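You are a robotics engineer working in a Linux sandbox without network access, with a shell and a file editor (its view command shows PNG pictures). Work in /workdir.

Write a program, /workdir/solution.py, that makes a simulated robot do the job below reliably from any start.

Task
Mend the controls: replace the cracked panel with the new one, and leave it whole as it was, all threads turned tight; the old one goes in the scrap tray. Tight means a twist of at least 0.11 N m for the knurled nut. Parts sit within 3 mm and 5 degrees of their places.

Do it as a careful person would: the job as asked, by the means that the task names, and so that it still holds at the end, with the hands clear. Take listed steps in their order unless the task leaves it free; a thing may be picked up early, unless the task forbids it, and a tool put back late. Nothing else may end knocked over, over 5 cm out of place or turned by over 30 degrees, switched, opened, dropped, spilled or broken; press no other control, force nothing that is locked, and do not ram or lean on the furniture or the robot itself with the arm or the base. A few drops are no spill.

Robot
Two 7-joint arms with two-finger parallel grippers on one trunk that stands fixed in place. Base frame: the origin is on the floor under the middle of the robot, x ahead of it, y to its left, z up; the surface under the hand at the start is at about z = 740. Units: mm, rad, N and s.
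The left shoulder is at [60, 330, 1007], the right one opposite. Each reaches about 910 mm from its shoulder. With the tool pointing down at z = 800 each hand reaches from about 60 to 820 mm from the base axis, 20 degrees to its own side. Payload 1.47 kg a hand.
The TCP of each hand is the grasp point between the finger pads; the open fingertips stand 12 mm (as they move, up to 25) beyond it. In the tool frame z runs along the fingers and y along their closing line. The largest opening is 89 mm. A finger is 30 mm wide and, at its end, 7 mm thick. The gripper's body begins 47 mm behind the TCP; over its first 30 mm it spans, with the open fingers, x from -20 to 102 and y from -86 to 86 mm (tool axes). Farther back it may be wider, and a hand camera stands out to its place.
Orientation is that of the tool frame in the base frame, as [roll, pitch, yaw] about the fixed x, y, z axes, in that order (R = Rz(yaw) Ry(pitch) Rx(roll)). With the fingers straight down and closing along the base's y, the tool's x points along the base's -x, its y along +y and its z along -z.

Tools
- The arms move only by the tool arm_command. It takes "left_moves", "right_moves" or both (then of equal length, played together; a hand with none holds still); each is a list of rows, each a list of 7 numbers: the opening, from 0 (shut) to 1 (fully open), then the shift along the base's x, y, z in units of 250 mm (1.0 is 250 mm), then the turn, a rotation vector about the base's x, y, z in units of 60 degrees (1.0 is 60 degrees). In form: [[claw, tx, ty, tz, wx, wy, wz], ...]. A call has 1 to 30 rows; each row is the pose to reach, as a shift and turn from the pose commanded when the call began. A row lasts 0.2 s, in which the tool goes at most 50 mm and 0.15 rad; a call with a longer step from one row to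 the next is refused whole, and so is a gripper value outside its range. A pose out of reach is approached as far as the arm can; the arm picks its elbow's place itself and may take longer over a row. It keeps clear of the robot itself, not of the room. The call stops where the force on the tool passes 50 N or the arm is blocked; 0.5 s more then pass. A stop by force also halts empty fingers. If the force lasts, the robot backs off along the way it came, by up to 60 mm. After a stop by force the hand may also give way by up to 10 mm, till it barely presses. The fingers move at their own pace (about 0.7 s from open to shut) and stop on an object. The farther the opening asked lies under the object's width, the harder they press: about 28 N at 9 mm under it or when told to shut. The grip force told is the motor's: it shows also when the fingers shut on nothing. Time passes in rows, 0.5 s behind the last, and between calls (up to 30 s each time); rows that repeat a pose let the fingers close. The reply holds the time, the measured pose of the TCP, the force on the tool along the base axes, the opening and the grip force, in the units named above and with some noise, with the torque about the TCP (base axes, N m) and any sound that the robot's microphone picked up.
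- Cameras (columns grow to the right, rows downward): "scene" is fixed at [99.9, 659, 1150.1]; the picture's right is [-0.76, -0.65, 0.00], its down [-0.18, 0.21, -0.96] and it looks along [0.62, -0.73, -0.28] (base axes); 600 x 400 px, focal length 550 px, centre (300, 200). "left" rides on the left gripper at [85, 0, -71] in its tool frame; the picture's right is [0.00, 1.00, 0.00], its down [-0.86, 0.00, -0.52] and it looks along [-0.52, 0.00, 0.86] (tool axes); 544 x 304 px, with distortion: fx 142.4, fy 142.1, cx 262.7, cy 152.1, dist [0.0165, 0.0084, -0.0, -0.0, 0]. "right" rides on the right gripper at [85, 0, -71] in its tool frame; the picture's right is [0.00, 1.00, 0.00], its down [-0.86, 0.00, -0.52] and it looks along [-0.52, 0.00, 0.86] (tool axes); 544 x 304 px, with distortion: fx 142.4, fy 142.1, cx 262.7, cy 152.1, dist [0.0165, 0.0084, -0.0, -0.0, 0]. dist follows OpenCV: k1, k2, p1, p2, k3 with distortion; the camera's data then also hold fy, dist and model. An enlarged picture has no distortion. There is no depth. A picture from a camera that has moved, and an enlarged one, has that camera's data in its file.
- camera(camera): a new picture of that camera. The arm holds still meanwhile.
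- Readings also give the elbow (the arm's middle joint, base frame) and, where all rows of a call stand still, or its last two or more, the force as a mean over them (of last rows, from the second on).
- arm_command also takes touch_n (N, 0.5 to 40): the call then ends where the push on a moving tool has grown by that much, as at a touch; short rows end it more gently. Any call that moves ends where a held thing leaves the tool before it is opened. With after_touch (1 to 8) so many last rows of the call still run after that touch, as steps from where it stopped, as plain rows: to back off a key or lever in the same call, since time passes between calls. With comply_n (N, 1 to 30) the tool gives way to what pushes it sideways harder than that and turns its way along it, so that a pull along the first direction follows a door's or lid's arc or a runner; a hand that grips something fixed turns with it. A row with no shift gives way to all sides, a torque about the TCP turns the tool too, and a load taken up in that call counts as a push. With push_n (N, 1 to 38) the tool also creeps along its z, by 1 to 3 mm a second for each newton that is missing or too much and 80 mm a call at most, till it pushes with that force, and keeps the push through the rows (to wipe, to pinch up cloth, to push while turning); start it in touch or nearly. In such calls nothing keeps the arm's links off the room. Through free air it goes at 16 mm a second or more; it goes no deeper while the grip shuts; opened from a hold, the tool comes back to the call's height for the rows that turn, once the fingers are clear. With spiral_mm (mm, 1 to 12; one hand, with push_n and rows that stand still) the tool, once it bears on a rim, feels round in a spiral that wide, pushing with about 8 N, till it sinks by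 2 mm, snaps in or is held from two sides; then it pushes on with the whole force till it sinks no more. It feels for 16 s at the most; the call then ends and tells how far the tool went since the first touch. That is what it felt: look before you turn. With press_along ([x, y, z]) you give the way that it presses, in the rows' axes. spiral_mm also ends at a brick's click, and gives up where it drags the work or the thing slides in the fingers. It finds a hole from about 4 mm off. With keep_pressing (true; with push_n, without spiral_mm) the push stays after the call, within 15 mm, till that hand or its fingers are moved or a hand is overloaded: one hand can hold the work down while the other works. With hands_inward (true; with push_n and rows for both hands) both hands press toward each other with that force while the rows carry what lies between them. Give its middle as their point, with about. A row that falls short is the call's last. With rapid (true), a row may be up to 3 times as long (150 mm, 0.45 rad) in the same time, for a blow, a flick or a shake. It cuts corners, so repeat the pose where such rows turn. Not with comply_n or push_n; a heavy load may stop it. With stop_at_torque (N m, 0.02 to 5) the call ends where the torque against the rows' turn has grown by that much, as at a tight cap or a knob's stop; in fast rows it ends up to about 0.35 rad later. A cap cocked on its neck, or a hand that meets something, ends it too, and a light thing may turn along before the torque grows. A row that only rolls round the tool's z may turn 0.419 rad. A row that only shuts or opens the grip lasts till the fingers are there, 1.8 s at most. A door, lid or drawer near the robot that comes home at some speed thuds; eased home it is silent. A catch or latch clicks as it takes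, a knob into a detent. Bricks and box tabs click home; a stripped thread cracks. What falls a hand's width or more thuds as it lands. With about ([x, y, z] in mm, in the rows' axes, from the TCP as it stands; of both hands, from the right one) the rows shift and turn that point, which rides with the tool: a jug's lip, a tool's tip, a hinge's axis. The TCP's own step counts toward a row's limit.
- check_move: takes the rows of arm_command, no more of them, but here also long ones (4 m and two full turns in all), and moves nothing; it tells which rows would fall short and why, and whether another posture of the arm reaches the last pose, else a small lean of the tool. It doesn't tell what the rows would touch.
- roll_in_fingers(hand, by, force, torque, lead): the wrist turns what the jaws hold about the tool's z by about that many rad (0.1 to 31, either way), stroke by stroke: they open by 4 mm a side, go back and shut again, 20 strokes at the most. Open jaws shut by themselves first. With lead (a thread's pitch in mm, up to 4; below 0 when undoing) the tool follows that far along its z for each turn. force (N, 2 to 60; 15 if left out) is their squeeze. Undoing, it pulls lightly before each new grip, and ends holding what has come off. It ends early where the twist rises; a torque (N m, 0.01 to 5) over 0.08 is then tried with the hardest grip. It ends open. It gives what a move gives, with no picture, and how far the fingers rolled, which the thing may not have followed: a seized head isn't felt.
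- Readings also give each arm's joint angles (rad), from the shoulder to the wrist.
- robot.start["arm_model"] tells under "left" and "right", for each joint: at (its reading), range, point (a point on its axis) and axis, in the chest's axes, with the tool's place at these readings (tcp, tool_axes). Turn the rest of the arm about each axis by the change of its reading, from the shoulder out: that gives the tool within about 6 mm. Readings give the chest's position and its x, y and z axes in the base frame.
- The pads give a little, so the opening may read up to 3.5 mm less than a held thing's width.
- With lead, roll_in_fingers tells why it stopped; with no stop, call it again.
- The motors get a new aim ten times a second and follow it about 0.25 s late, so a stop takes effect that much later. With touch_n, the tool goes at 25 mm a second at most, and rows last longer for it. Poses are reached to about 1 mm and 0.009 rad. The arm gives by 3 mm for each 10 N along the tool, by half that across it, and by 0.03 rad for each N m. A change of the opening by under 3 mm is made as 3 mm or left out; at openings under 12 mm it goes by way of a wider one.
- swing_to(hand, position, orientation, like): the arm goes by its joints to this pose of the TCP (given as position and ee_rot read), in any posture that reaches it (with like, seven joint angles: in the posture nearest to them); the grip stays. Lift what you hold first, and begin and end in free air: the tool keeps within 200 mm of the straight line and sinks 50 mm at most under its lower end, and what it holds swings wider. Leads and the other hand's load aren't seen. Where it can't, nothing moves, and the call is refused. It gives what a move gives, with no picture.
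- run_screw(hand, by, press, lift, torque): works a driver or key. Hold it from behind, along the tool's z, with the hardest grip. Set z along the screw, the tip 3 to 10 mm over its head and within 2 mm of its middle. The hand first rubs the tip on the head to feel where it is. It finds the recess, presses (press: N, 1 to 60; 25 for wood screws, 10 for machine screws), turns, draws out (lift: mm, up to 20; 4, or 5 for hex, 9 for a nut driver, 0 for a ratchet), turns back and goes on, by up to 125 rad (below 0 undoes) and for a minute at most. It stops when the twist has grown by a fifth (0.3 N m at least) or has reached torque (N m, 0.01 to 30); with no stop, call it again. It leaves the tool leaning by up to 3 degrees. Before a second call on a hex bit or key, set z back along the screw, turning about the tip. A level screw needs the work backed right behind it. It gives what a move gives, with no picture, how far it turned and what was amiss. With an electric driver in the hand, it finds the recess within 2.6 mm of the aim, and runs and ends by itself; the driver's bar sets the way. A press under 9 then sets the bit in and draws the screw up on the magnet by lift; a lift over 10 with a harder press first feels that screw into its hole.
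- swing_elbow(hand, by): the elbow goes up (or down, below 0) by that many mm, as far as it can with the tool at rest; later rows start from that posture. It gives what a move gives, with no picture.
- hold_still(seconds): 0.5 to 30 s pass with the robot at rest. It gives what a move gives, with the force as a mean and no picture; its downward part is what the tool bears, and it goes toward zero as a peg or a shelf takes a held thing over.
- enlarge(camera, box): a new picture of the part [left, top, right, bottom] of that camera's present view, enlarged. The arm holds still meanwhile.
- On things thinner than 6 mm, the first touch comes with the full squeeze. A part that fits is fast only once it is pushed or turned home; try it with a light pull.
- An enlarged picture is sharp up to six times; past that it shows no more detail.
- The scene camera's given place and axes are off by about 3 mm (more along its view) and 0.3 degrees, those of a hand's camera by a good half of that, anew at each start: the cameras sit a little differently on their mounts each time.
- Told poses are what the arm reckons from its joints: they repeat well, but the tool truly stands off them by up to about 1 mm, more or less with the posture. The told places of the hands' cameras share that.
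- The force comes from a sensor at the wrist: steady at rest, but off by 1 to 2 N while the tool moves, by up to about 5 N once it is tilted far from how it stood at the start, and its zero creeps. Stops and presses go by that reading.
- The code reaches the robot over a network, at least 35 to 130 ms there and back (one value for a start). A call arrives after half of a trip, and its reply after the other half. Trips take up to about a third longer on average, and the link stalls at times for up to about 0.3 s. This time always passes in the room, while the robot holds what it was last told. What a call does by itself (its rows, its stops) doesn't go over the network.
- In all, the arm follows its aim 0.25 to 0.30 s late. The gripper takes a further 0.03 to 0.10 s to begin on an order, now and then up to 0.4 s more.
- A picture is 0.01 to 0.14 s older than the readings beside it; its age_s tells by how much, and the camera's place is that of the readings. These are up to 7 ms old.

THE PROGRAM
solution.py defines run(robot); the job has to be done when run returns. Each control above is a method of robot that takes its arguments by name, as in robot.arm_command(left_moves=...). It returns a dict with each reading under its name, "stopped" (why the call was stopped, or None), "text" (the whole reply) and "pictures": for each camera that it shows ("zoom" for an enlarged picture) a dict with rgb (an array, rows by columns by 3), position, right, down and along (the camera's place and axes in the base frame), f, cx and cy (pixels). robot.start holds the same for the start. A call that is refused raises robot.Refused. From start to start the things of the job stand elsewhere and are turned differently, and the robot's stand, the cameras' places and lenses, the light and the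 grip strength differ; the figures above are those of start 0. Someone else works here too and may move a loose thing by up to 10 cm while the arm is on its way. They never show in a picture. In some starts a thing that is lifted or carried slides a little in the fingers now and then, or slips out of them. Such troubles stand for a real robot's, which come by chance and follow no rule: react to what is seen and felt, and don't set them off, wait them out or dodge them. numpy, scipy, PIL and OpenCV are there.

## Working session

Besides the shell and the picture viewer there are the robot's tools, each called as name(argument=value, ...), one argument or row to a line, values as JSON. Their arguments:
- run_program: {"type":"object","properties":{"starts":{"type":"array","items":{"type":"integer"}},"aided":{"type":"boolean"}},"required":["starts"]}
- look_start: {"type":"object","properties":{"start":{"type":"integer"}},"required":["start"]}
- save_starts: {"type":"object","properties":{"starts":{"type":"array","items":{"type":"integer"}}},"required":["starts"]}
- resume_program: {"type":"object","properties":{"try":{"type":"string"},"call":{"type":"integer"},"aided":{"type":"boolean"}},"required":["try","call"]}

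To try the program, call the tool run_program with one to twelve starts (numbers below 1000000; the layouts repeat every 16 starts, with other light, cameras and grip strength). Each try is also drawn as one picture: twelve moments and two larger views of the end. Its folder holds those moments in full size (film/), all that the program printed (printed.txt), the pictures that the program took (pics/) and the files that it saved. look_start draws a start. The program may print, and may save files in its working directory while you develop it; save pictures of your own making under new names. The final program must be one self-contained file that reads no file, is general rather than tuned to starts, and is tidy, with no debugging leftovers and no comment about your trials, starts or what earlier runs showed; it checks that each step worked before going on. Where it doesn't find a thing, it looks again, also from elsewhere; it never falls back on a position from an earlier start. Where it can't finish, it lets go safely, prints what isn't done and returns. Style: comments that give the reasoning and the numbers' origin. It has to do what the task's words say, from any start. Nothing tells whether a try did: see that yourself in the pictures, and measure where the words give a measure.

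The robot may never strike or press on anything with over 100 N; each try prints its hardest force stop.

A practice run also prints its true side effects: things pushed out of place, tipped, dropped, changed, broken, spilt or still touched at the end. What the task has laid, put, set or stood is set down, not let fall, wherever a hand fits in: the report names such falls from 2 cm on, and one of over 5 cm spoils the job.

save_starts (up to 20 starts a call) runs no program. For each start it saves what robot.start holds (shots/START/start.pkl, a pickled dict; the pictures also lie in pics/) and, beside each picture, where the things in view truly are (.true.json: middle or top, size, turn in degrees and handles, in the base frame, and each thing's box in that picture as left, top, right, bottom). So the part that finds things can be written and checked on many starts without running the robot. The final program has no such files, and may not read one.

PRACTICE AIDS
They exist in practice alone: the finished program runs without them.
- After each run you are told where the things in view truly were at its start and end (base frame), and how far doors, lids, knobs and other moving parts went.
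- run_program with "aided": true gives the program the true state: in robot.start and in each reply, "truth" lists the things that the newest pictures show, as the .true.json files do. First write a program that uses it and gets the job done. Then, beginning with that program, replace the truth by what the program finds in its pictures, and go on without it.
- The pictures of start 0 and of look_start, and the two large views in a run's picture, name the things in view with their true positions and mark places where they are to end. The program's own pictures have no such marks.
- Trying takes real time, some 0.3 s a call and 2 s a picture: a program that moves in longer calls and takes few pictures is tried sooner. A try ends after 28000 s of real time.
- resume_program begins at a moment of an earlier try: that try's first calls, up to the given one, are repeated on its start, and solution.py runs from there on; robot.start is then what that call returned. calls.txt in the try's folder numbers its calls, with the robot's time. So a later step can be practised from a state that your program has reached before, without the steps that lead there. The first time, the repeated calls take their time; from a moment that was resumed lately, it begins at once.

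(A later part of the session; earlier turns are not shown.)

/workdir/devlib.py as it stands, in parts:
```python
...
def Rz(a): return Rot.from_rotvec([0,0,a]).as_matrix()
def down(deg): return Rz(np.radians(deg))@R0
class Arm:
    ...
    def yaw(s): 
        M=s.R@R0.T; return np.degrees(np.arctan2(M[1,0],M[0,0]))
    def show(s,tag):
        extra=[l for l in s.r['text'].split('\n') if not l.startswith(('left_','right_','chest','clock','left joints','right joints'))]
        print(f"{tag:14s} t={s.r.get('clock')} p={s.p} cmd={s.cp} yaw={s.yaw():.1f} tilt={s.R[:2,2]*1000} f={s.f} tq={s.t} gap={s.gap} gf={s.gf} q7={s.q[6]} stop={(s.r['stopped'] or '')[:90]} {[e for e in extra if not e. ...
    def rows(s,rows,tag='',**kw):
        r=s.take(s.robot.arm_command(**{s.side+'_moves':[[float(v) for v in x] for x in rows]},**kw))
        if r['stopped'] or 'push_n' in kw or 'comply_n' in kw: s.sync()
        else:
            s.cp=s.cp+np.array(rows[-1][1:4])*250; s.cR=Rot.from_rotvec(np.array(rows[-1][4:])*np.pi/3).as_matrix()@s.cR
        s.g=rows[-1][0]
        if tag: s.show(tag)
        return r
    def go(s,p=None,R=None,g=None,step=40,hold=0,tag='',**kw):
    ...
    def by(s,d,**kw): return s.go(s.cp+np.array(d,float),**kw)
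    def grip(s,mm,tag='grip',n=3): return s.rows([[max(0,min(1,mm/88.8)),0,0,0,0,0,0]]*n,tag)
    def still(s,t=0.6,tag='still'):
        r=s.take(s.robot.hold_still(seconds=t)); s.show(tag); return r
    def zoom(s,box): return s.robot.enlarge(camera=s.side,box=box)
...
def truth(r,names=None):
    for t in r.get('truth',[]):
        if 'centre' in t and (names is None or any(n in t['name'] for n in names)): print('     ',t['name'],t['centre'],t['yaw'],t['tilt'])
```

```bash
cd /workdir; cut -c1-330 runs/008_start0/printed.txt
```

```text
still          t=436.8 p=[578.   99.3 814.1] cmd=[578.   99.3 814.1] yaw=133.4 tilt=[11.93  7.16] f=[-0.7  0.2 -0.1] tq=[-0.04 -0.12 -0.02] gap=25.2 gf=0.1 q7=-0.286 stop= []
loosen [(133.6, 0.04), (134.2, 0.05), (134.8, 0.02), (135.3, -0.07), (135.4, 0.01), (135.8, 0.0), (136.3, -0.06), (136.7, -0.03), (137.2, -0.06), (137.8, -0.03), (140.5, -0.08), (143.3, -0.05), (146.3, -0.05), (149.1, -0.07), (152.2, -0.06), (154.7, -0.03)]
      knurled nut [571.0, 149.0, 791.0] -90.0 0
      knurled nut [578.0, 99.0, 791.0] -5.0 0
      knurled nut [587.0, 40.0, 791.0] -90.0 0
at tip         t=468.2 p=[570.7 149.4 823.9] cmd=[570.8 149.3 824. ] yaw=97.8 tilt=[ 2.12 -3.75] f=[-0.9  0.3  0.1] tq=[-0.05 -0.14 -0.01] gap=31.2 gf=0.1 q7=-0.988 stop= []
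grip           t=470.1 p=[570.9 149.3 824.1] cmd=[570.8 149.3 824. ] yaw=97.8 tilt=[ 2.12 -3.75] f=[-0.2  0.1  0.2] tq=[-0.04 -0.14 -0.01] gap=12.4 gf=27.3 q7=-0.988 stop= []
pull           t=472.1 p=[570.9 149.3 824.1] cmd=[570.8 149.3 824.7] yaw=97.8 tilt=[ 2.12 -3.75] f=[ 0.8 -0.4 -2.4] tq=[-0.06 -0.17 -0.01] gap=12.4 gf=27.6 q7=-0.988 stop= []
pull           t=473.4 p=[570.9 149.4 824.1] cmd=[570.8 149.3 825.4] yaw=97.8 tilt=[ 2.12 -3.75] f=[-0.2 -0.3 -3.1] tq=[-0.04 -0.15 -0.01] gap=12.4 gf=28.1 q7=-0.988 stop= []
pull           t=474.6 p=[570.7 149.3 824.7] cmd=[570.8 149.3 826.1] yaw=97.8 tilt=[ 2.12 -3.75] f=[-0.4 -0.3 -4.4] tq=[-0.04 -0.15 -0.01] gap=12.4 gf=27.4 q7=-0.99 stop= []
pull           t=475.8 p=[570.8 149.3 825.5] cmd=[570.8 149.3 826.8] yaw=97.8 tilt=[ 2.12 -3.75] f=[-0.8 -0.2 -4.3] tq=[-0.05 -0.15 -0.01] gap=12.4 gf=27.8 q7=-0.99 stop= []
pull           t=477.1 p=[570.9 149.4 826.2] cmd=[570.8 149.3 827.5] yaw=97.8 tilt=[ 2.12 -3.75] f=[-0.8 -0.1 -6.7] tq=[-0.05 -0.15 -0.01] gap=12.4 gf=28.2 q7=-0.99 stop= []
pull           t=478.3 p=[570.8 149.3 826.9] cmd=[570.8 149.3 828.2] yaw=97.8 tilt=[ 2.12 -3.75] f=[-0.8  0.  -6.8] tq=[-0.08 -0.14 -0.01] gap=12.4 gf=27.6 q7=-0.99 stop= []
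pull           t=479.5 p=[570.9 149.4 830.5] cmd=[570.8 149.3 828.9] yaw=97.8 tilt=[ 2.12 -3.75] f=[-3.5  0.7 -1.3] tq=[ 0.02 -0.08 -0.01] gap=12.4 gf=27.2 q7=-0.991 stop= []
pull           t=480.7 p=[570.9 149.4 830.5] cmd=[570.8 149.3 829.6] yaw=97.8 tilt=[ 2.12 -3.75] f=[-2.4  0.3 -1. ] tq=[ 0.01 -0.12 -0.01] gap=12.4 gf=28.3 q7=-0.991 stop= []
      switch tip [571.0, 149.0, 851.0] -90.0 0
touch          t=488.3 p=[439.9 169.8 768.5] cmd=[439.9 169.8 768.5] yaw=97.8 tilt=[ 2.12 -3.75] f=[-0.4  0.   0.6] tq=[-0.02 -0.08 -0.01] gap=12.4 gf=27.9 q7=-0.939 stop=stopped in row 9 (left hand): the force on the tool changed by as much as was asked; the c []
grip           t=489.7 p=[439.9 169.8 768.5] cmd=[439.9 169.8 768.5] yaw=97.8 tilt=[ 2.12 -3.75] f=[-0.4  0.1  0.3] tq=[-0.03 -0.08 -0.01] gap=28.4 gf=0.1 q7=-0.939 stop= []
      switch tip [440.0, 170.0, 750.0] -90.0 0
still          t=495.8 p=[570.9 149.6 813.7] cmd=[570.8 149.3 814. ] yaw=97.8 tilt=[ 2.12 -3.75] f=[-0.6  0.1  0.3] tq=[-0.02 -0.09  0.  ] gap=28.4 gf=0.1 q7=-0.979 stop= []
loosen [(98.3, -0.02), (98.7, -0.03), (99.2, -0.03), (99.7, -0.02), (100.1, -0.02), (100.6, -0.02), (101.1, -0.03), (101.5, -0.03), (102.0, -0.02), (102.5, -0.03), (105.1, -0.02), (108.0, -0.02), (110.8, 0.0), (113.7, 0.0), (116.7, -0.02), (119.6, 0.0)]
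      knurled nut [571.0, 149.0, 791.0] -68.0 0
      knurled nut [578.0, 99.0, 791.0] -5.0 0
      knurled nut [587.0, 40.0, 791.0] -90.0 0
grip           t=529.6 p=[439.5 101.  767.8] cmd=[439.8 100.2 768.2] yaw=8.1 tilt=[4.87 1.29] f=[-0.9  0.2  0.5] tq=[-0.03 -0.15 -0.01] gap=22.8 gf=27.9 q7=-2.253 stop= []
over           t=532.6 p=[578.3 100.3 849.4] cmd=[578.2  99.6 850. ] yaw=8.1 tilt=[4.87 1.29] f=[-0.9  0.3  0.5] tq=[-0.06 -0.14  0.  ] gap=22.8 gf=27.9 q7=-2.409 stop= []
      knurled nut [571.0, 149.0, 791.0] -68.0 0
      knurled nut [578.0, 99.0, 791.0] -5.0 0
      black knob [579.0, 100.0, 830.0] -90.0 0
      knurled nut [587.0, 40.0, 791.0] -90.0 0
      black knob [587.0, 40.0, 805.0] -90.0 0
off 2.0        t=536.1 p=[580.4  99.5 835.4] cmd=[580.4  99.5 835.4] yaw=8.1 tilt=[4.87 1.29] f=[-1.2  0.3  0.7] tq=[-0.07 -0.2  -0.02] gap=22.8 gf=28.0 q7=-2.4 stop=stopped in row 8 (left hand): the force on the tool changed by as much as was asked; the c []
off 1.5        t=539.8 p=[580.  100.1 835.3] cmd=[580.  100.1 835.3] yaw=8.1 tilt=[4.87 1.29] f=[-0.7  0.2  0.1] tq=[-0.06 -0.13 -0.02] gap=22.8 gf=27.9 q7=-2.402 stop=stopped in row 9 (left hand): the force on the tool changed by as much as was asked; the c []
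off 1.0        t=543.4 p=[579.1  99.5 835.3] cmd=[579.1  99.5 835.3] yaw=8.1 tilt=[4.87 1.29] f=[-0.7  0.4  0.7] tq=[-0.03 -0.09 -0.02] gap=22.8 gf=27.8 q7=-2.398 stop=stopped in row 9 (left hand): the force on the tool changed by as much as was asked; the c []
off 0.6        t=546.9 p=[579.4  99.6 835.3] cmd=[579.4  99.6 835.3] yaw=8.1 tilt=[4.87 1.29] f=[-1.   0.4  0.6] tq=[-0.06 -0.13 -0.01] gap=22.8 gf=28.1 q7=-2.398 stop=stopped in row 8 (left hand): the force on the tool changed by as much as was asked; the c []
```

```bash
cd /workdir; tail -2 runs/008_start0/calls.txt; cat > exp.py <<'EOF'
def run(robot):
    L=Arm(robot,'left'); L.g=0
    r=L.rows([[0,0,0,0,0,0,0]]*10,'spiral',push_n=15,spiral_mm=3); print(r['text'])
    truth(L.zoom([220,100,305,200]),['knob'])
    L.still()
    for i in range(6):
        L.by([0,0,-1.0],hold=2,tag='press')
        if L.f[2]>22: break
    truth(L.zoom([220,100,305,200]),['knob'])
    L.by([0,0,4]); L.grip(36); L.by([0,0,50])
    L.go([570.8,149.3,865],down(200),g=28/88.8); L.go([570.8,149.3,814],step=10,hold=2)
    L.still()
    L.grip(0,n=4)
    out=[]
    for i in range(40):
        L.go(None,Rz(-0.05)@L.cR,hold=2); out.append((float(round(L.yaw(),1)),float(L.t[2]),L.gap))
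        if 'heard' in L.r['text']: L.show('heard')
        if i%8==7: truth(L.zoom([220,110,305,200]),['nut'])
    print(out)
EOF
cat devlib.py exp.py > solution.py
```

```text
185 544.7 s arm_command
186 546.9 s arm_command
```

resume_program(
  try="008_start0",
  call=186,
  aided=true,
)

```text
start 0: the program ran to its end; ended at 623 s after 62 calls; force stops 0; side effects: cp knob1 is still touched; picture: runs/009_start0/film.png
truly, at the start (base frame, mm): new panel middle [618.0, -87.0, 754.0], turned -9.0 degrees; knurled nut middle [571.0, 151.0, 791.0], turned -90.0 degrees; switch tip middle [571.0, 151.0, 806.0], turned -90.0 degrees; knurled nut middle [578.0, 101.0, 791.0], turned -90.0 degrees; black knob middle [578.0, 101.0, 805.0], turned -90.0 degrees; knurled nut middle [586.0, 42.0, 791.0], turned -90.0 degrees; black knob middle [586.0, 42.0, 805.0], turned -90.0 degrees; cracked panel middle [579.0, 95.0, 784.0], turned -82.0 degrees; scrap tray top [643.0, -185.0, 744.0], turned -90.0 degrees; panel rest middle [618.0, -87.0, 745.0], turned -9.0 degrees; scrap tray middle [643.0, -185.0, 752.0], turned -90.0 degrees; guitar body middle [672.0, 182.0, 774.0], turned -90.0 degrees
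truly, at the end (base frame, mm): new panel middle [618.0, -87.0, 754.0], turned -9.0 degrees; knurled nut middle [577.0, 146.0, 791.0], turned -67.0 degrees; switch tip middle [440.0, 170.0, 750.0], turned -92.0 degrees; knurled nut middle [586.0, 97.0, 791.0], turned -4.0 degrees; black knob middle [586.0, 97.0, 805.0], turned -105.0 degrees; black knob middle [596.0, 38.0, 805.0], turned -88.0 degrees; cracked panel middle [587.0, 91.0, 784.0], turned -80.0 degrees; scrap tray top [643.0, -185.0, 744.0], turned -90.0 degrees; guitar body middle [678.0, 180.0, 774.0], turned -88.0 degrees; panel rest middle [618.0, -87.0, 745.0], turned -9.0 degrees; scrap tray middle [643.0, -185.0, 752.0], turned -90.0 degrees; control panel leaflet middle [944.0, 106.0, 873.0], turned -92.0 degrees; gold pole piece middle [569.0, 502.0, 759.0], turned -90.0 degrees; gold pole piece middle [605.0, 502.0, 759.0], turned -90.0 degrees; gold pole piece middle [641.0, 502.0, 759.0], turned -90.0 degrees; gold pole piece middle [677.0, 502.0, 759.0], turned -90.0 degrees
.4  99.7 823.9] cmd=[577.2  99.9 819. ] yaw=8.0 tilt=[14.64 -3.59] f=[-4.8  2.5  9.7] tq=[ 0.01 -0.05 -0.01] gap=22.4 gf=27.7 q7=-2.388 stop= []
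press          t=560.7 p=[577.4  99.7 823.8] cmd=[577.2  99.9 818. ] yaw=8.0 tilt=[16.62 -3.31] f=[-5.8  3.  11.5] tq=[ 0.   -0.05  0.  ] gap=22.4 gf=27.8 q7=-2.388 stop= []
      black knob [578.0, 99.0, 806.0] -93.0 1
      black knob [587.0, 40.0, 805.0] -90.0 0
grip           t=563.5 p=[577.4  99.8 824.1] cmd=[577.2  99.9 822. ] yaw=8.0 tilt=[14.78 -4.58] f=[-0.7  0.3  0.1] tq=[-0.06 -0.13 -0.01] gap=35.6 gf=0.0 q7=-2.389 stop= []
still          t=571.4 p=[572.3 118.9 817.1] cmd=[570.8 149.3 814. ] yaw=-60.2 tilt=[  2.85 -12.2 ] f=[-4.8 -0.2  1.5] tq=[-0.07 -0.04 -0.09] gap=28.0 gf=2.2 q7=-3.06 stop= []
grip           t=573.2 p=[571.3 117.7 817. ] cmd=[570.8 149.3 814. ] yaw=-60.2 tilt=[ -3.72 -14.81] f=[-7.9 -0.4  1.6] tq=[-0.16  0.01 -0.11] gap=18.8 gf=28.0 q7=-3.06 stop= []
      knurled nut [575.0, 149.0, 791.0] -68.0 0
      knurled nut [583.0, 99.0, 791.0] -5.0 0
      knurled nut [592.0, 40.0, 791.0] -89.0 0
      knurled nut [575.0, 149.0, 791.0] -68.0 0
      knurled nut [583.0, 99.0, 791.0] -5.0 0
      knurled nut [592.0, 40.0, 791.0] -89.0 0
      knurled nut [575.0, 149.0, 791.0] -68.0 0
      knurled nut [583.0, 99.0, 791.0] -5.0 0
      knurled nut [592.0, 40.0, 791.0] -89.0 0
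      knurled nut [577.0, 146.0, 791.0] -67.0 0
      knurled nut [586.0, 97.0, 791.0] -4.0 0
      knurled nut [596.0, 38.0, 791.0] -88.0 0
      knurled nut [577.0, 146.0, 791.0] -67.0 0
      knurled nut [586.0, 97.0, 791.0] -4.0 0
      knurled nut [596.0, 38.0, 791.0] -88.0 0
[(-60.2, -0.12, 18.8), (-60.1, -0.1, 17.6), (-60.1, -0.1, 17.2), (-60.1, -0.1, 17.2), (-60.1, -0.11, 17.2), (-60.1, -0.1, 17.2), (-60.1, -0.11, 17.2), (-60.1, -0.1, 17.2), (-60.1, -0.11, 17.2), (-60.1, -0.1, 17.2), (-60.1, -0.1, 17.2), (-60.1, -0.1, 16.8), (-60.1, -0.11, 16.8), (-60.1, -0.11, 16.8), (-60.1, -0.11, 16.8), (-60.1, -0.11, 16.8), (-60.3, -0.07, 16.8), (-60.3, -0.07, 16.8), (-60.3, -0.08, 16.8), (-60.3, -0.08, 16.8), (-60.3, -0.08, 16.8), (-60.3, -0.09, 16.8), (-60.3, -0.09, 16.8), (-60.3, -0.1, 16.8), (-60.4, -0.12, 16.4), (-60.3, -0.1, 16.4), (-60.4, -0.11, 16.4), (-60.1, -0.03, 0.0), (-60.1, -0.03, 0.0), (-60.1, -0.03, 0.0), (-60.1, -0.03, 0.0), (-60.1, -0.03, 0.0), (-60.1, -0.02, 0.0), (-60.1, -0.03, 0.0), (-60.1, -0.03, 0.0), (-60.1, -0.02, 0.0), (-60.1, -0.02, 0.0), (-60.1, -0.03, 0.0), (-60.1, -0.03, 0.0), (-60.1, -0.03, 0.0)]
```

```bash
cd /workdir; grep -v -E '^(right_|chest|left_(j|e))' runs/009_start0/printed.txt | cut -c1-1330 
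```

```text
spiral         t=551.9 p=[577.2  99.9 824. ] cmd=[577.2  99.9 824. ] yaw=8.0 tilt=[13.79 -4.72] f=[-1.4  0.6  2.2] tq=[-0.05 -0.14  0.  ] gap=22.4 gf=27.7 q7=-2.389 stop=stopped in row 10 (left hand): it sank and bears again, or is held from two sides; the com ['the left tool went since the first touch: [-2.7, 0.6, -11.3]']
clock: 551.9
left_position: [577.2, 99.9, 824.0]
left_force: [-1.4, 0.6, 2.2]
left_mean force: [-1.64, 1.17, 7.35]
left_ft_torque: [-0.05, -0.14, 0.0]
left_finger_gap: 22.4
left_grasp_force: 27.7
left joints allow a turn about the tool's z of: [1.047, -6.283]
the left tool went since the first touch: [-2.7, 0.6, -11.3]
stopped in row 10 (left hand): it sank and bears again, or is held from two sides; the commanded pose is now the measured one
      black knob [578.0, 100.0, 806.0] -93.0 1
      black knob [587.0, 40.0, 805.0] -90.0 0
still          t=553.2 p=[577.4  99.8 824.1] cmd=[577.2  99.9 824. ] yaw=8.0 tilt=[14.78 -4.58] f=[-1.   0.4  1. ] tq=[-0.06 -0.15  0.  ] gap=22.4 gf=28.0 q7=-2.389 stop= []
press          t=554.4 p=[577.4  99.8 824. ] cmd=[577.2  99.9 823. ] yaw=8.0 tilt=[14.78 -4.58] f=[-1.3  0.5  2.5] tq=[-0.05 -0.16  0.  ] gap=22.4 gf=28.1 q7=-2.389 stop= []
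press          t=555.6 p=[577.4  99.8 824. ] cmd=[577.2  99.9 822. ] yaw=8.0 tilt=[14.78 -4.58] f=[-2.1  0.9  4.3] tq=[-0.02 -0.12 -0.01] gap=22.4 gf=27.6 q7=-2.389 stop= []
press          t=557.0 p=[577.4  99.8 823.9] cmd=[577.2  99.9 821. ] yaw=8.0 tilt=[14.64 -3.59] f=[-3.1  1.5  6.2] tq=[-0.02 -0.12  0.  ] gap=22.4 gf=27.9 q7=-2.389 stop= []
press          t=558.3 p=[577.4  99.7 823.9] cmd=[577.2  99.9 820. ] yaw=8.0 tilt=[14.64 -3.59] f=[-4.   2.1  7.9] tq=[-0.02 -0.09  0.  ] gap=22.4 gf=28.1 q7=-2.388 stop= []
press          t=559.5 p=[577.4  99.7 823.9] cmd=[577.2  99.9 819. ] yaw=8.0 tilt=[14.64 -3.59] f=[-4.8  2.5  9.7] tq=[ 0.01 -0.05 -0.01] gap=22.4 gf=27.7 q7=-2.388 stop= []
press          t=560.7 p=[577.4  99.7 823.8] cmd=[577.2  99.9 818. ] yaw=8.0 tilt=[16.62 -3.31] f=[-5.8  3.  11.5] tq=[ 0.   -0.05  0.  ] gap=22.4 gf=27.8 q7=-2.388 stop= []
      black knob [578.0, 99.0, 806.0] -93.0 1
      black knob [587.0, 40.0, 805.0] -90.0 0
grip           t=563.5 p=[577.4  99.8 824.1] cmd=[577.2  99.9 822. ] yaw=8.0 tilt=[14.78 -4.58] f=[-0.7  0.3  0.1] tq=[-0.06 -0.13 -0.01] gap=35.6 gf=0.0 q7=-2.389 stop= []
still          t=571.4 p=[572.3 118.9 817.1] cmd=[570.8 149.3 814. ] yaw=-60.2 tilt=[  2.85 -12.2 ] f=[-4.8 -0.2  1.5] tq=[-0.07 -0.04 -0.09] gap=28.0 gf=2.2 q7=-3.06 stop= []
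grip           t=573.2 p=[571.3 117.7 817. ] cmd=[570.8 149.3 814. ] yaw=-60.2 tilt=[ -3.72 -14.81] f=[-7.9 -0.4  1.6] tq=[-0.16  0.01 -0.11] gap=18.8 gf=28.0 q7=-3.06 stop= []
      knurled nut [575.0, 149.0, 791.0] -68.0 0
      knurled nut [583.0, 99.0, 791.0] -5.0 0
      knurled nut [592.0, 40.0, 791.0] -89.0 0
      knurled nut [575.0, 149.0, 791.0] -68.0 0
      knurled nut [583.0, 99.0, 791.0] -5.0 0
      knurled nut [592.0, 40.0, 791.0] -89.0 0
      knurled nut [575.0, 149.0, 791.0] -68.0 0
      knurled nut [583.0, 99.0, 791.0] -5.0 0
      knurled nut [592.0, 40.0, 791.0] -89.0 0
      knurled nut [577.0, 146.0, 791.0] -67.0 0
      knurled nut [586.0, 97.0, 791.0] -4.0 0
      knurled nut [596.0, 38.0, 791.0] -88.0 0
      knurled nut [577.0, 146.0, 791.0] -67.0 0
      knurled nut [586.0, 97.0, 791.0] -4.0 0
      knurled nut [596.0, 38.0, 791.0] -88.0 0
[(-60.2, -0.12, 18.8), (-60.1, -0.1, 17.6), (-60.1, -0.1, 17.2), (-60.1, -0.1, 17.2), (-60.1, -0.11, 17.2), (-60.1, -0.1, 17.2), (-60.1, -0.11, 17.2), (-60.1, -0.1, 17.2), (-60.1, -0.11, 17.2), (-60.1, -0.1, 17.2), (-60.1, -0.1, 17.2), (-60.1, -0.1, 16.8), (-60.1, -0.11, 16.8), (-60.1, -0.11, 16.8), (-60.1, -0.11, 16.8), (-60.1, -0.11, 16.8), (-60.3, -0.07, 16.8), (-60.3, -0.07, 16.8), (-60.3, -0.08, 16.8), (-60.3, -0.08, 16.8), (-60.3, -0.08, 16.8), (-60.3, -0.09, 16.8), (-60.3, -0.09, 16.8), (-60.3, -0.1, 16.8), (-60.4, -0.12, 16.4), (-60.3, -0.1, 16.4), (-60.4, -0.11, 16.4), (-60.1, -0.03, 0.0), (-60.1, -0.03, 0.0), (-60.1, -0.03, 0.0), (-60.1, -0.03, 0.0), (-60.1, -0.03, 0.0), (-60.1, -0.02, 0.0), (-60.1, -0.03, 0.0), (-60.1, -0.03, 0.0), (-60.1, -0.02, 0.0), (-60.1, -0.02, 0.0), (-60.1, -0.03, 0.0), (-60.1, -0.03, 0.0), (-60.1, -0.03, 0.0)]
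```

```bash
cd /workdir; cat > exp.py <<'EOF'
def run(robot):
    L=Arm(robot,'left'); L.g=0
    r=L.rows([[0,0,0,0,0,0,0]]*10,'spiral',push_n=15,spiral_mm=3)
    for f in [10,13,16,19,22,25]:
        r=L.rows([[0,0,0,0,0,0,0]]*8,f'push {f}',push_n=f,comply_n=2)
        print([l for l in r['text'].split('\n') if 'left_mean' in l])
        if 'click' in r['text']: break
    truth(L.zoom([220,100,305,200]),['knob'])
    L.grip(36); L.by([0,0,50])
    L.go([570.8,149.3,865],down(100),g=28/88.8);L.go([570.8,149.3,865],down(200),g=28/88.8); L.go([570.8,149.3,814],step=10,hold=2)
    L.still()
    L.grip(0,n=4)
    out=[]
    for i in range(48):
        L.go(None,Rz(-0.05)@L.cR,hold=2); out.append((float(round(L.yaw(),1)),float(L.t[2]),L.gap))
        if 'heard' in L.r['text']: L.show('heard')
        if i%8==7: truth(L.zoom([220,110,305,200]),['nut'])
    print(out)
EOF
cat devlib.py exp.py > solution.py
```

```text
(no output)
```

resume_program(
  try="008_start0",
  call=186,
  aided=true,
)

```text
start 0: the program ran to its end; ended at 639 s after 69 calls; force stops 0; side effects: cp nut1 is still touched; picture: runs/010_start0/film.png
truly, at the start (base frame, mm): new panel middle [618.0, -87.0, 754.0], turned -9.0 degrees; knurled nut middle [571.0, 151.0, 791.0], turned -90.0 degrees; switch tip middle [571.0, 151.0, 806.0], turned -90.0 degrees; knurled nut middle [578.0, 101.0, 791.0], turned -90.0 degrees; black knob middle [578.0, 101.0, 805.0], turned -90.0 degrees; knurled nut middle [586.0, 42.0, 791.0], turned -90.0 degrees; black knob middle [586.0, 42.0, 805.0], turned -90.0 degrees; cracked panel middle [579.0, 95.0, 784.0], turned -82.0 degrees; scrap tray top [643.0, -185.0, 744.0], turned -90.0 degrees; panel rest middle [618.0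, -87.0, 745.0], turned -9.0 degrees; scrap tray middle [643.0, -185.0, 752.0], turned -90.0 degrees; guitar body middle [672.0, 182.0, 774.0], turned -90.0 degrees
truly, at the end (base frame, mm): new panel middle [618.0, -87.0, 754.0], turned -9.0 degrees; knurled nut middle [571.0, 149.0, 791.0], turned -107.0 degrees; switch tip middle [440.0, 170.0, 750.0], turned -92.0 degrees; knurled nut middle [578.0, 100.0, 791.0], turned -5.0 degrees; black knob middle [578.0, 100.0, 805.0], turned -102.0 degrees; knurled nut middle [586.0, 40.0, 791.0], turned -90.0 degrees; black knob middle [586.0, 40.0, 805.0], turned -90.0 degrees; cracked panel middle [579.0, 94.0, 784.0], turned -82.0 degrees; scrap tray top [643.0, -185.0, 744.0], turned -90.0 degrees; guitar body middle [672.0, 180.0, 774.0], turned -90.0 degrees; panel rest middle [618.0, -87.0, 745.0], turned -9.0 degrees; scrap tray middle [643.0, -185.0, 752.0], turned -90.0 degrees; gold pole piece middle [569.0, 502.0, 759.0], turned -90.0 degrees; gold pole piece middle [605.0, 502.0, 759.0], turned -90.0 degrees; gold pole piece middle [641.0, 502.0, 759.0], turned -90.0 degrees; control panel leaflet middle [944.0, 106.0, 873.0], turned -92.0 degrees
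40.0, 805.0] -90.0 0
grip           t=567.2 p=[577.1  99.9 819.3] cmd=[577.1 100.  819.3] yaw=8.0 tilt=[38.1  -5.34] f=[-0.7  0.5  0.2] tq=[-0.09 -0.12 -0.02] gap=35.6 gf=0.1 q7=-2.372 stop= []
still          t=578.5 p=[567.5 149.5 813.2] cmd=[570.8 149.3 814. ] yaw=-160.0 tilt=[22.67 -0.89] f=[-9.2  1.5 28.4] tq=[0.12 0.41 0.04] gap=28.0 gf=3.6 q7=0.681 stop= []
grip           t=579.8 p=[568.6 148.7 813.5] cmd=[568.6 148.7 813.5] yaw=-160.3 tilt=[20.78 -1.68] f=[-0.8  0.4  1.4] tq=[ 0.01  0.01 -0.03] gap=16.8 gf=27.4 q7=0.677 stop=stopped in row 1 (left hand): the held thing left the tool; the commanded pose is now the  []
      knurled nut [571.0, 149.0, 791.0] -86.0 0
      knurled nut [578.0, 100.0, 791.0] -5.0 0
      knurled nut [587.0, 40.0, 791.0] -90.0 0
      knurled nut [571.0, 149.0, 791.0] -93.0 0
      knurled nut [578.0, 100.0, 791.0] -5.0 0
      knurled nut [587.0, 40.0, 791.0] -90.0 0
      knurled nut [571.0, 149.0, 791.0] -104.0 0
      knurled nut [578.0, 100.0, 791.0] -5.0 0
      knurled nut [587.0, 40.0, 791.0] -90.0 0
      knurled nut [571.0, 149.0, 791.0] -105.0 0
      knurled nut [578.0, 100.0, 791.0] -5.0 0
      knurled nut [587.0, 40.0, 791.0] -90.0 0
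      knurled nut [571.0, 149.0, 791.0] -106.0 0
      knurled nut [578.0, 100.0, 791.0] -5.0 0
      knurled nut [587.0, 40.0, 791.0] -90.0 0
      knurled nut [571.0, 149.0, 791.0] -107.0 0
      knurled nut [578.0, 100.0, 791.0] -5.0 0
      knurled nut [586.0, 40.0, 791.0] -90.0 0
[(-162.7, 0.01, 16.8), (-165.9, -0.02, 16.8), (-168.7, 0.0, 16.8), (-171.7, 0.01, 16.8), (-174.5, -0.01, 16.8), (-177.2, -0.01, 16.8), (179.9, 0.01, 16.8), (177.0, 0.03, 16.8), (174.4, 0.0, 16.8), (171.2, -0.03, 16.8), (168.3, -0.02, 16.4), (165.5, -0.05, 16.4), (162.7, -0.04, 16.0), (160.1, -0.03, 16.0), (157.0, 0.05, 15.6), (154.3, 0.03, 15.6), (151.2, 0.05, 16.0), (148.7, 0.11, 16.0), (146.0, 0.07, 16.0), (142.9, 0.15, 16.0), (140.2, 0.17, 16.0), (137.3, 0.12, 16.4), (134.4, 0.09, 16.4), (131.4, 0.12, 16.8), (128.5, 0.14, 16.8), (125.7, 0.05, 16.8), (122.9, 0.12, 16.8), (120.0, 0.04, 16.8), (116.9, -0.08, 16.8), (114.1, 0.02, 16.8), (111.2, 0.02, 16.8), (108.2, -0.04, 16.4), (105.5, -0.05, 16.4), (102.7, -0.1, 16.0), (99.9, -0.02, 16.0), (97.0, 0.03, 15.6), (94.4, 0.13, 16.0), (91.6, 0.17, 16.4), (88.4, 0.15, 16.4), (85.9, 0.12, 16.4), (82.8, 0.13, 16.8), (79.8, 0.12, 16.8), (77.3, 0.09, 16.8), (74.3, 0.08, 16.8), (71.2, 0.04, 16.8), (68.3, 0.04, 16.8), (65.4, -0.06, 16.8), (62.6, 0.01, 16.8)]
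```

```bash
cd /workdir; head -16 runs/010_start0/printed.txt | cut -c1-330 
```

```text
spiral         t=551.9 p=[577.2  99.9 824. ] cmd=[577.2  99.9 824. ] yaw=8.0 tilt=[13.79 -4.72] f=[-1.4  0.6  2.2] tq=[-0.05 -0.14  0.  ] gap=22.4 gf=27.7 q7=-2.389 stop=stopped in row 10 (left hand): it sank and bears again, or is held from two sides; the com ['the left tool went since the first touch: [-2.7, 0.6, -11.3]']
push 10        t=554.1 p=[577.3  99.9 823.9] cmd=[577.3  99.9 823.9] yaw=8.0 tilt=[20.01 -5.87] f=[-1.   0.6  8.9] tq=[-0.04 -0.15 -0.01] gap=22.4 gf=28.3 q7=-2.388 stop= []
['left_mean force: [-2.72, 1.24, 8.39]']
push 13        t=556.4 p=[577.3  99.8 823.7] cmd=[577.3  99.8 823.7] yaw=8.0 tilt=[21.99 -5.59] f=[-2.8  1.7 12.5] tq=[-0.03 -0.08  0.  ] gap=22.4 gf=28.0 q7=-2.386 stop= []
['left_mean force: [-2.78, 1.62, 12.46]']
push 16        t=558.6 p=[576.8  99.9 822.6] cmd=[576.8  99.9 822.6] yaw=8.1 tilt=[23.98 -5.26] f=[-3.4  1.4 15.4] tq=[ 0.02 -0.1   0.02] gap=22.4 gf=27.6 q7=-2.382 stop= ['heard: snap']
['left_mean force: [-3.2, 1.3, 15.09]']
push 19        t=560.8 p=[577.   99.9 821.2] cmd=[577.   99.9 821.2] yaw=8.1 tilt=[29.49 -8.52] f=[-1.7  1.1 17.5] tq=[ 0.   -0.11  0.02] gap=22.0 gf=27.5 q7=-2.381 stop= []
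['left_mean force: [-3.24, 1.13, 17.71]']
push 22        t=563.1 p=[577.1  99.9 819.4] cmd=[577.1  99.9 819.4] yaw=8.1 tilt=[32.46 -8.09] f=[-1.9  1.1 21.1] tq=[ 0.01 -0.12  0.02] gap=21.6 gf=28.0 q7=-2.377 stop= []
['left_mean force: [-2.27, 1.44, 20.23]']
push 25        t=565.3 p=[577.1 100.  819.3] cmd=[577.1 100.  819.3] yaw=8.0 tilt=[36.4 -7.6] f=[-2.9  1.1 24.3] tq=[ 0.03 -0.18  0.02] gap=21.6 gf=28.7 q7=-2.375 stop= []
['left_mean force: [-3.09, 1.45, 24.29]']
      black knob [578.0, 100.0, 805.0] -102.0 0
      black knob [587.0, 40.0, 805.0] -90.0 0
grip           t=567.2 p=[577.1  99.9 819.3] cmd=[577.1 100.  819.3] yaw=8.0 tilt=[38.1  -5.34] f=[-0.7  0.5  0.2] tq=[-0.09 -0.12 -0.02] gap=35.6 gf=0.1 q7=-2.372 stop= []
```

```bash
cd /workdir
cat > exp.py <<'EOF'
def box(L,pts,pad):
    c=L.robot.start['pictures'][L.side]
    R=L.R; o=L.p+R@np.array([85,0,-71.])
    ax=np.array([[0,1,0],[-.856,0,-.517],[-.517,0,.856]])@R.T
    q=(np.array(pts)-o)@ax.T; u=c['cx']+c['f']*q[:,0]/q[:,2]; v=c['cy']+c['f']*q[:,1]/q[:,2]; m=c['f']*pad/q[:,2]
    return [int(max(0,(u-m).min())),int(max(0,(v-m).min())),int(min(544,(u+m).max())),int(min(304,(v+m).max()))]
def run(robot):
    L=Arm(robot,'left'); Rt=Arm(robot,'right')
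    Rt.go([300,-500,1050],down(-20),tag='park')
    L.go([540,30,1000],down(0),tag='survey')
    r=robot.camera(camera='left')
    T=r['truth']
    L.zoom([60,30,330,200])
    kn=sorted([t['centre'] for t in T if t['name']=='black knob'],key=lambda c:c[1]); 
    K=np.array(kn,float)+[0,0,9]; c=K.mean(0)
    for yaw,z in [(8,920),(8,850),(98,850),(188,850),(188,920),(278,850)]:
        L.go([c[0],c[1],z],down(yaw),hold=2,tag='view')
        L.zoom(box(L,K,20))
    L.go([c[0],c[1],950],down(180))
    n=[t['centre'] for t in T if t['name']=='new panel'][0]
    L.go([n[0]-60,n[1]+20,900],down(170),tag='new')
    L.zoom(box(L,[n],100))
    robot.camera(camera='left')
EOF
cat devlib.py exp.py > solution.py
```

```text
(no output)
```

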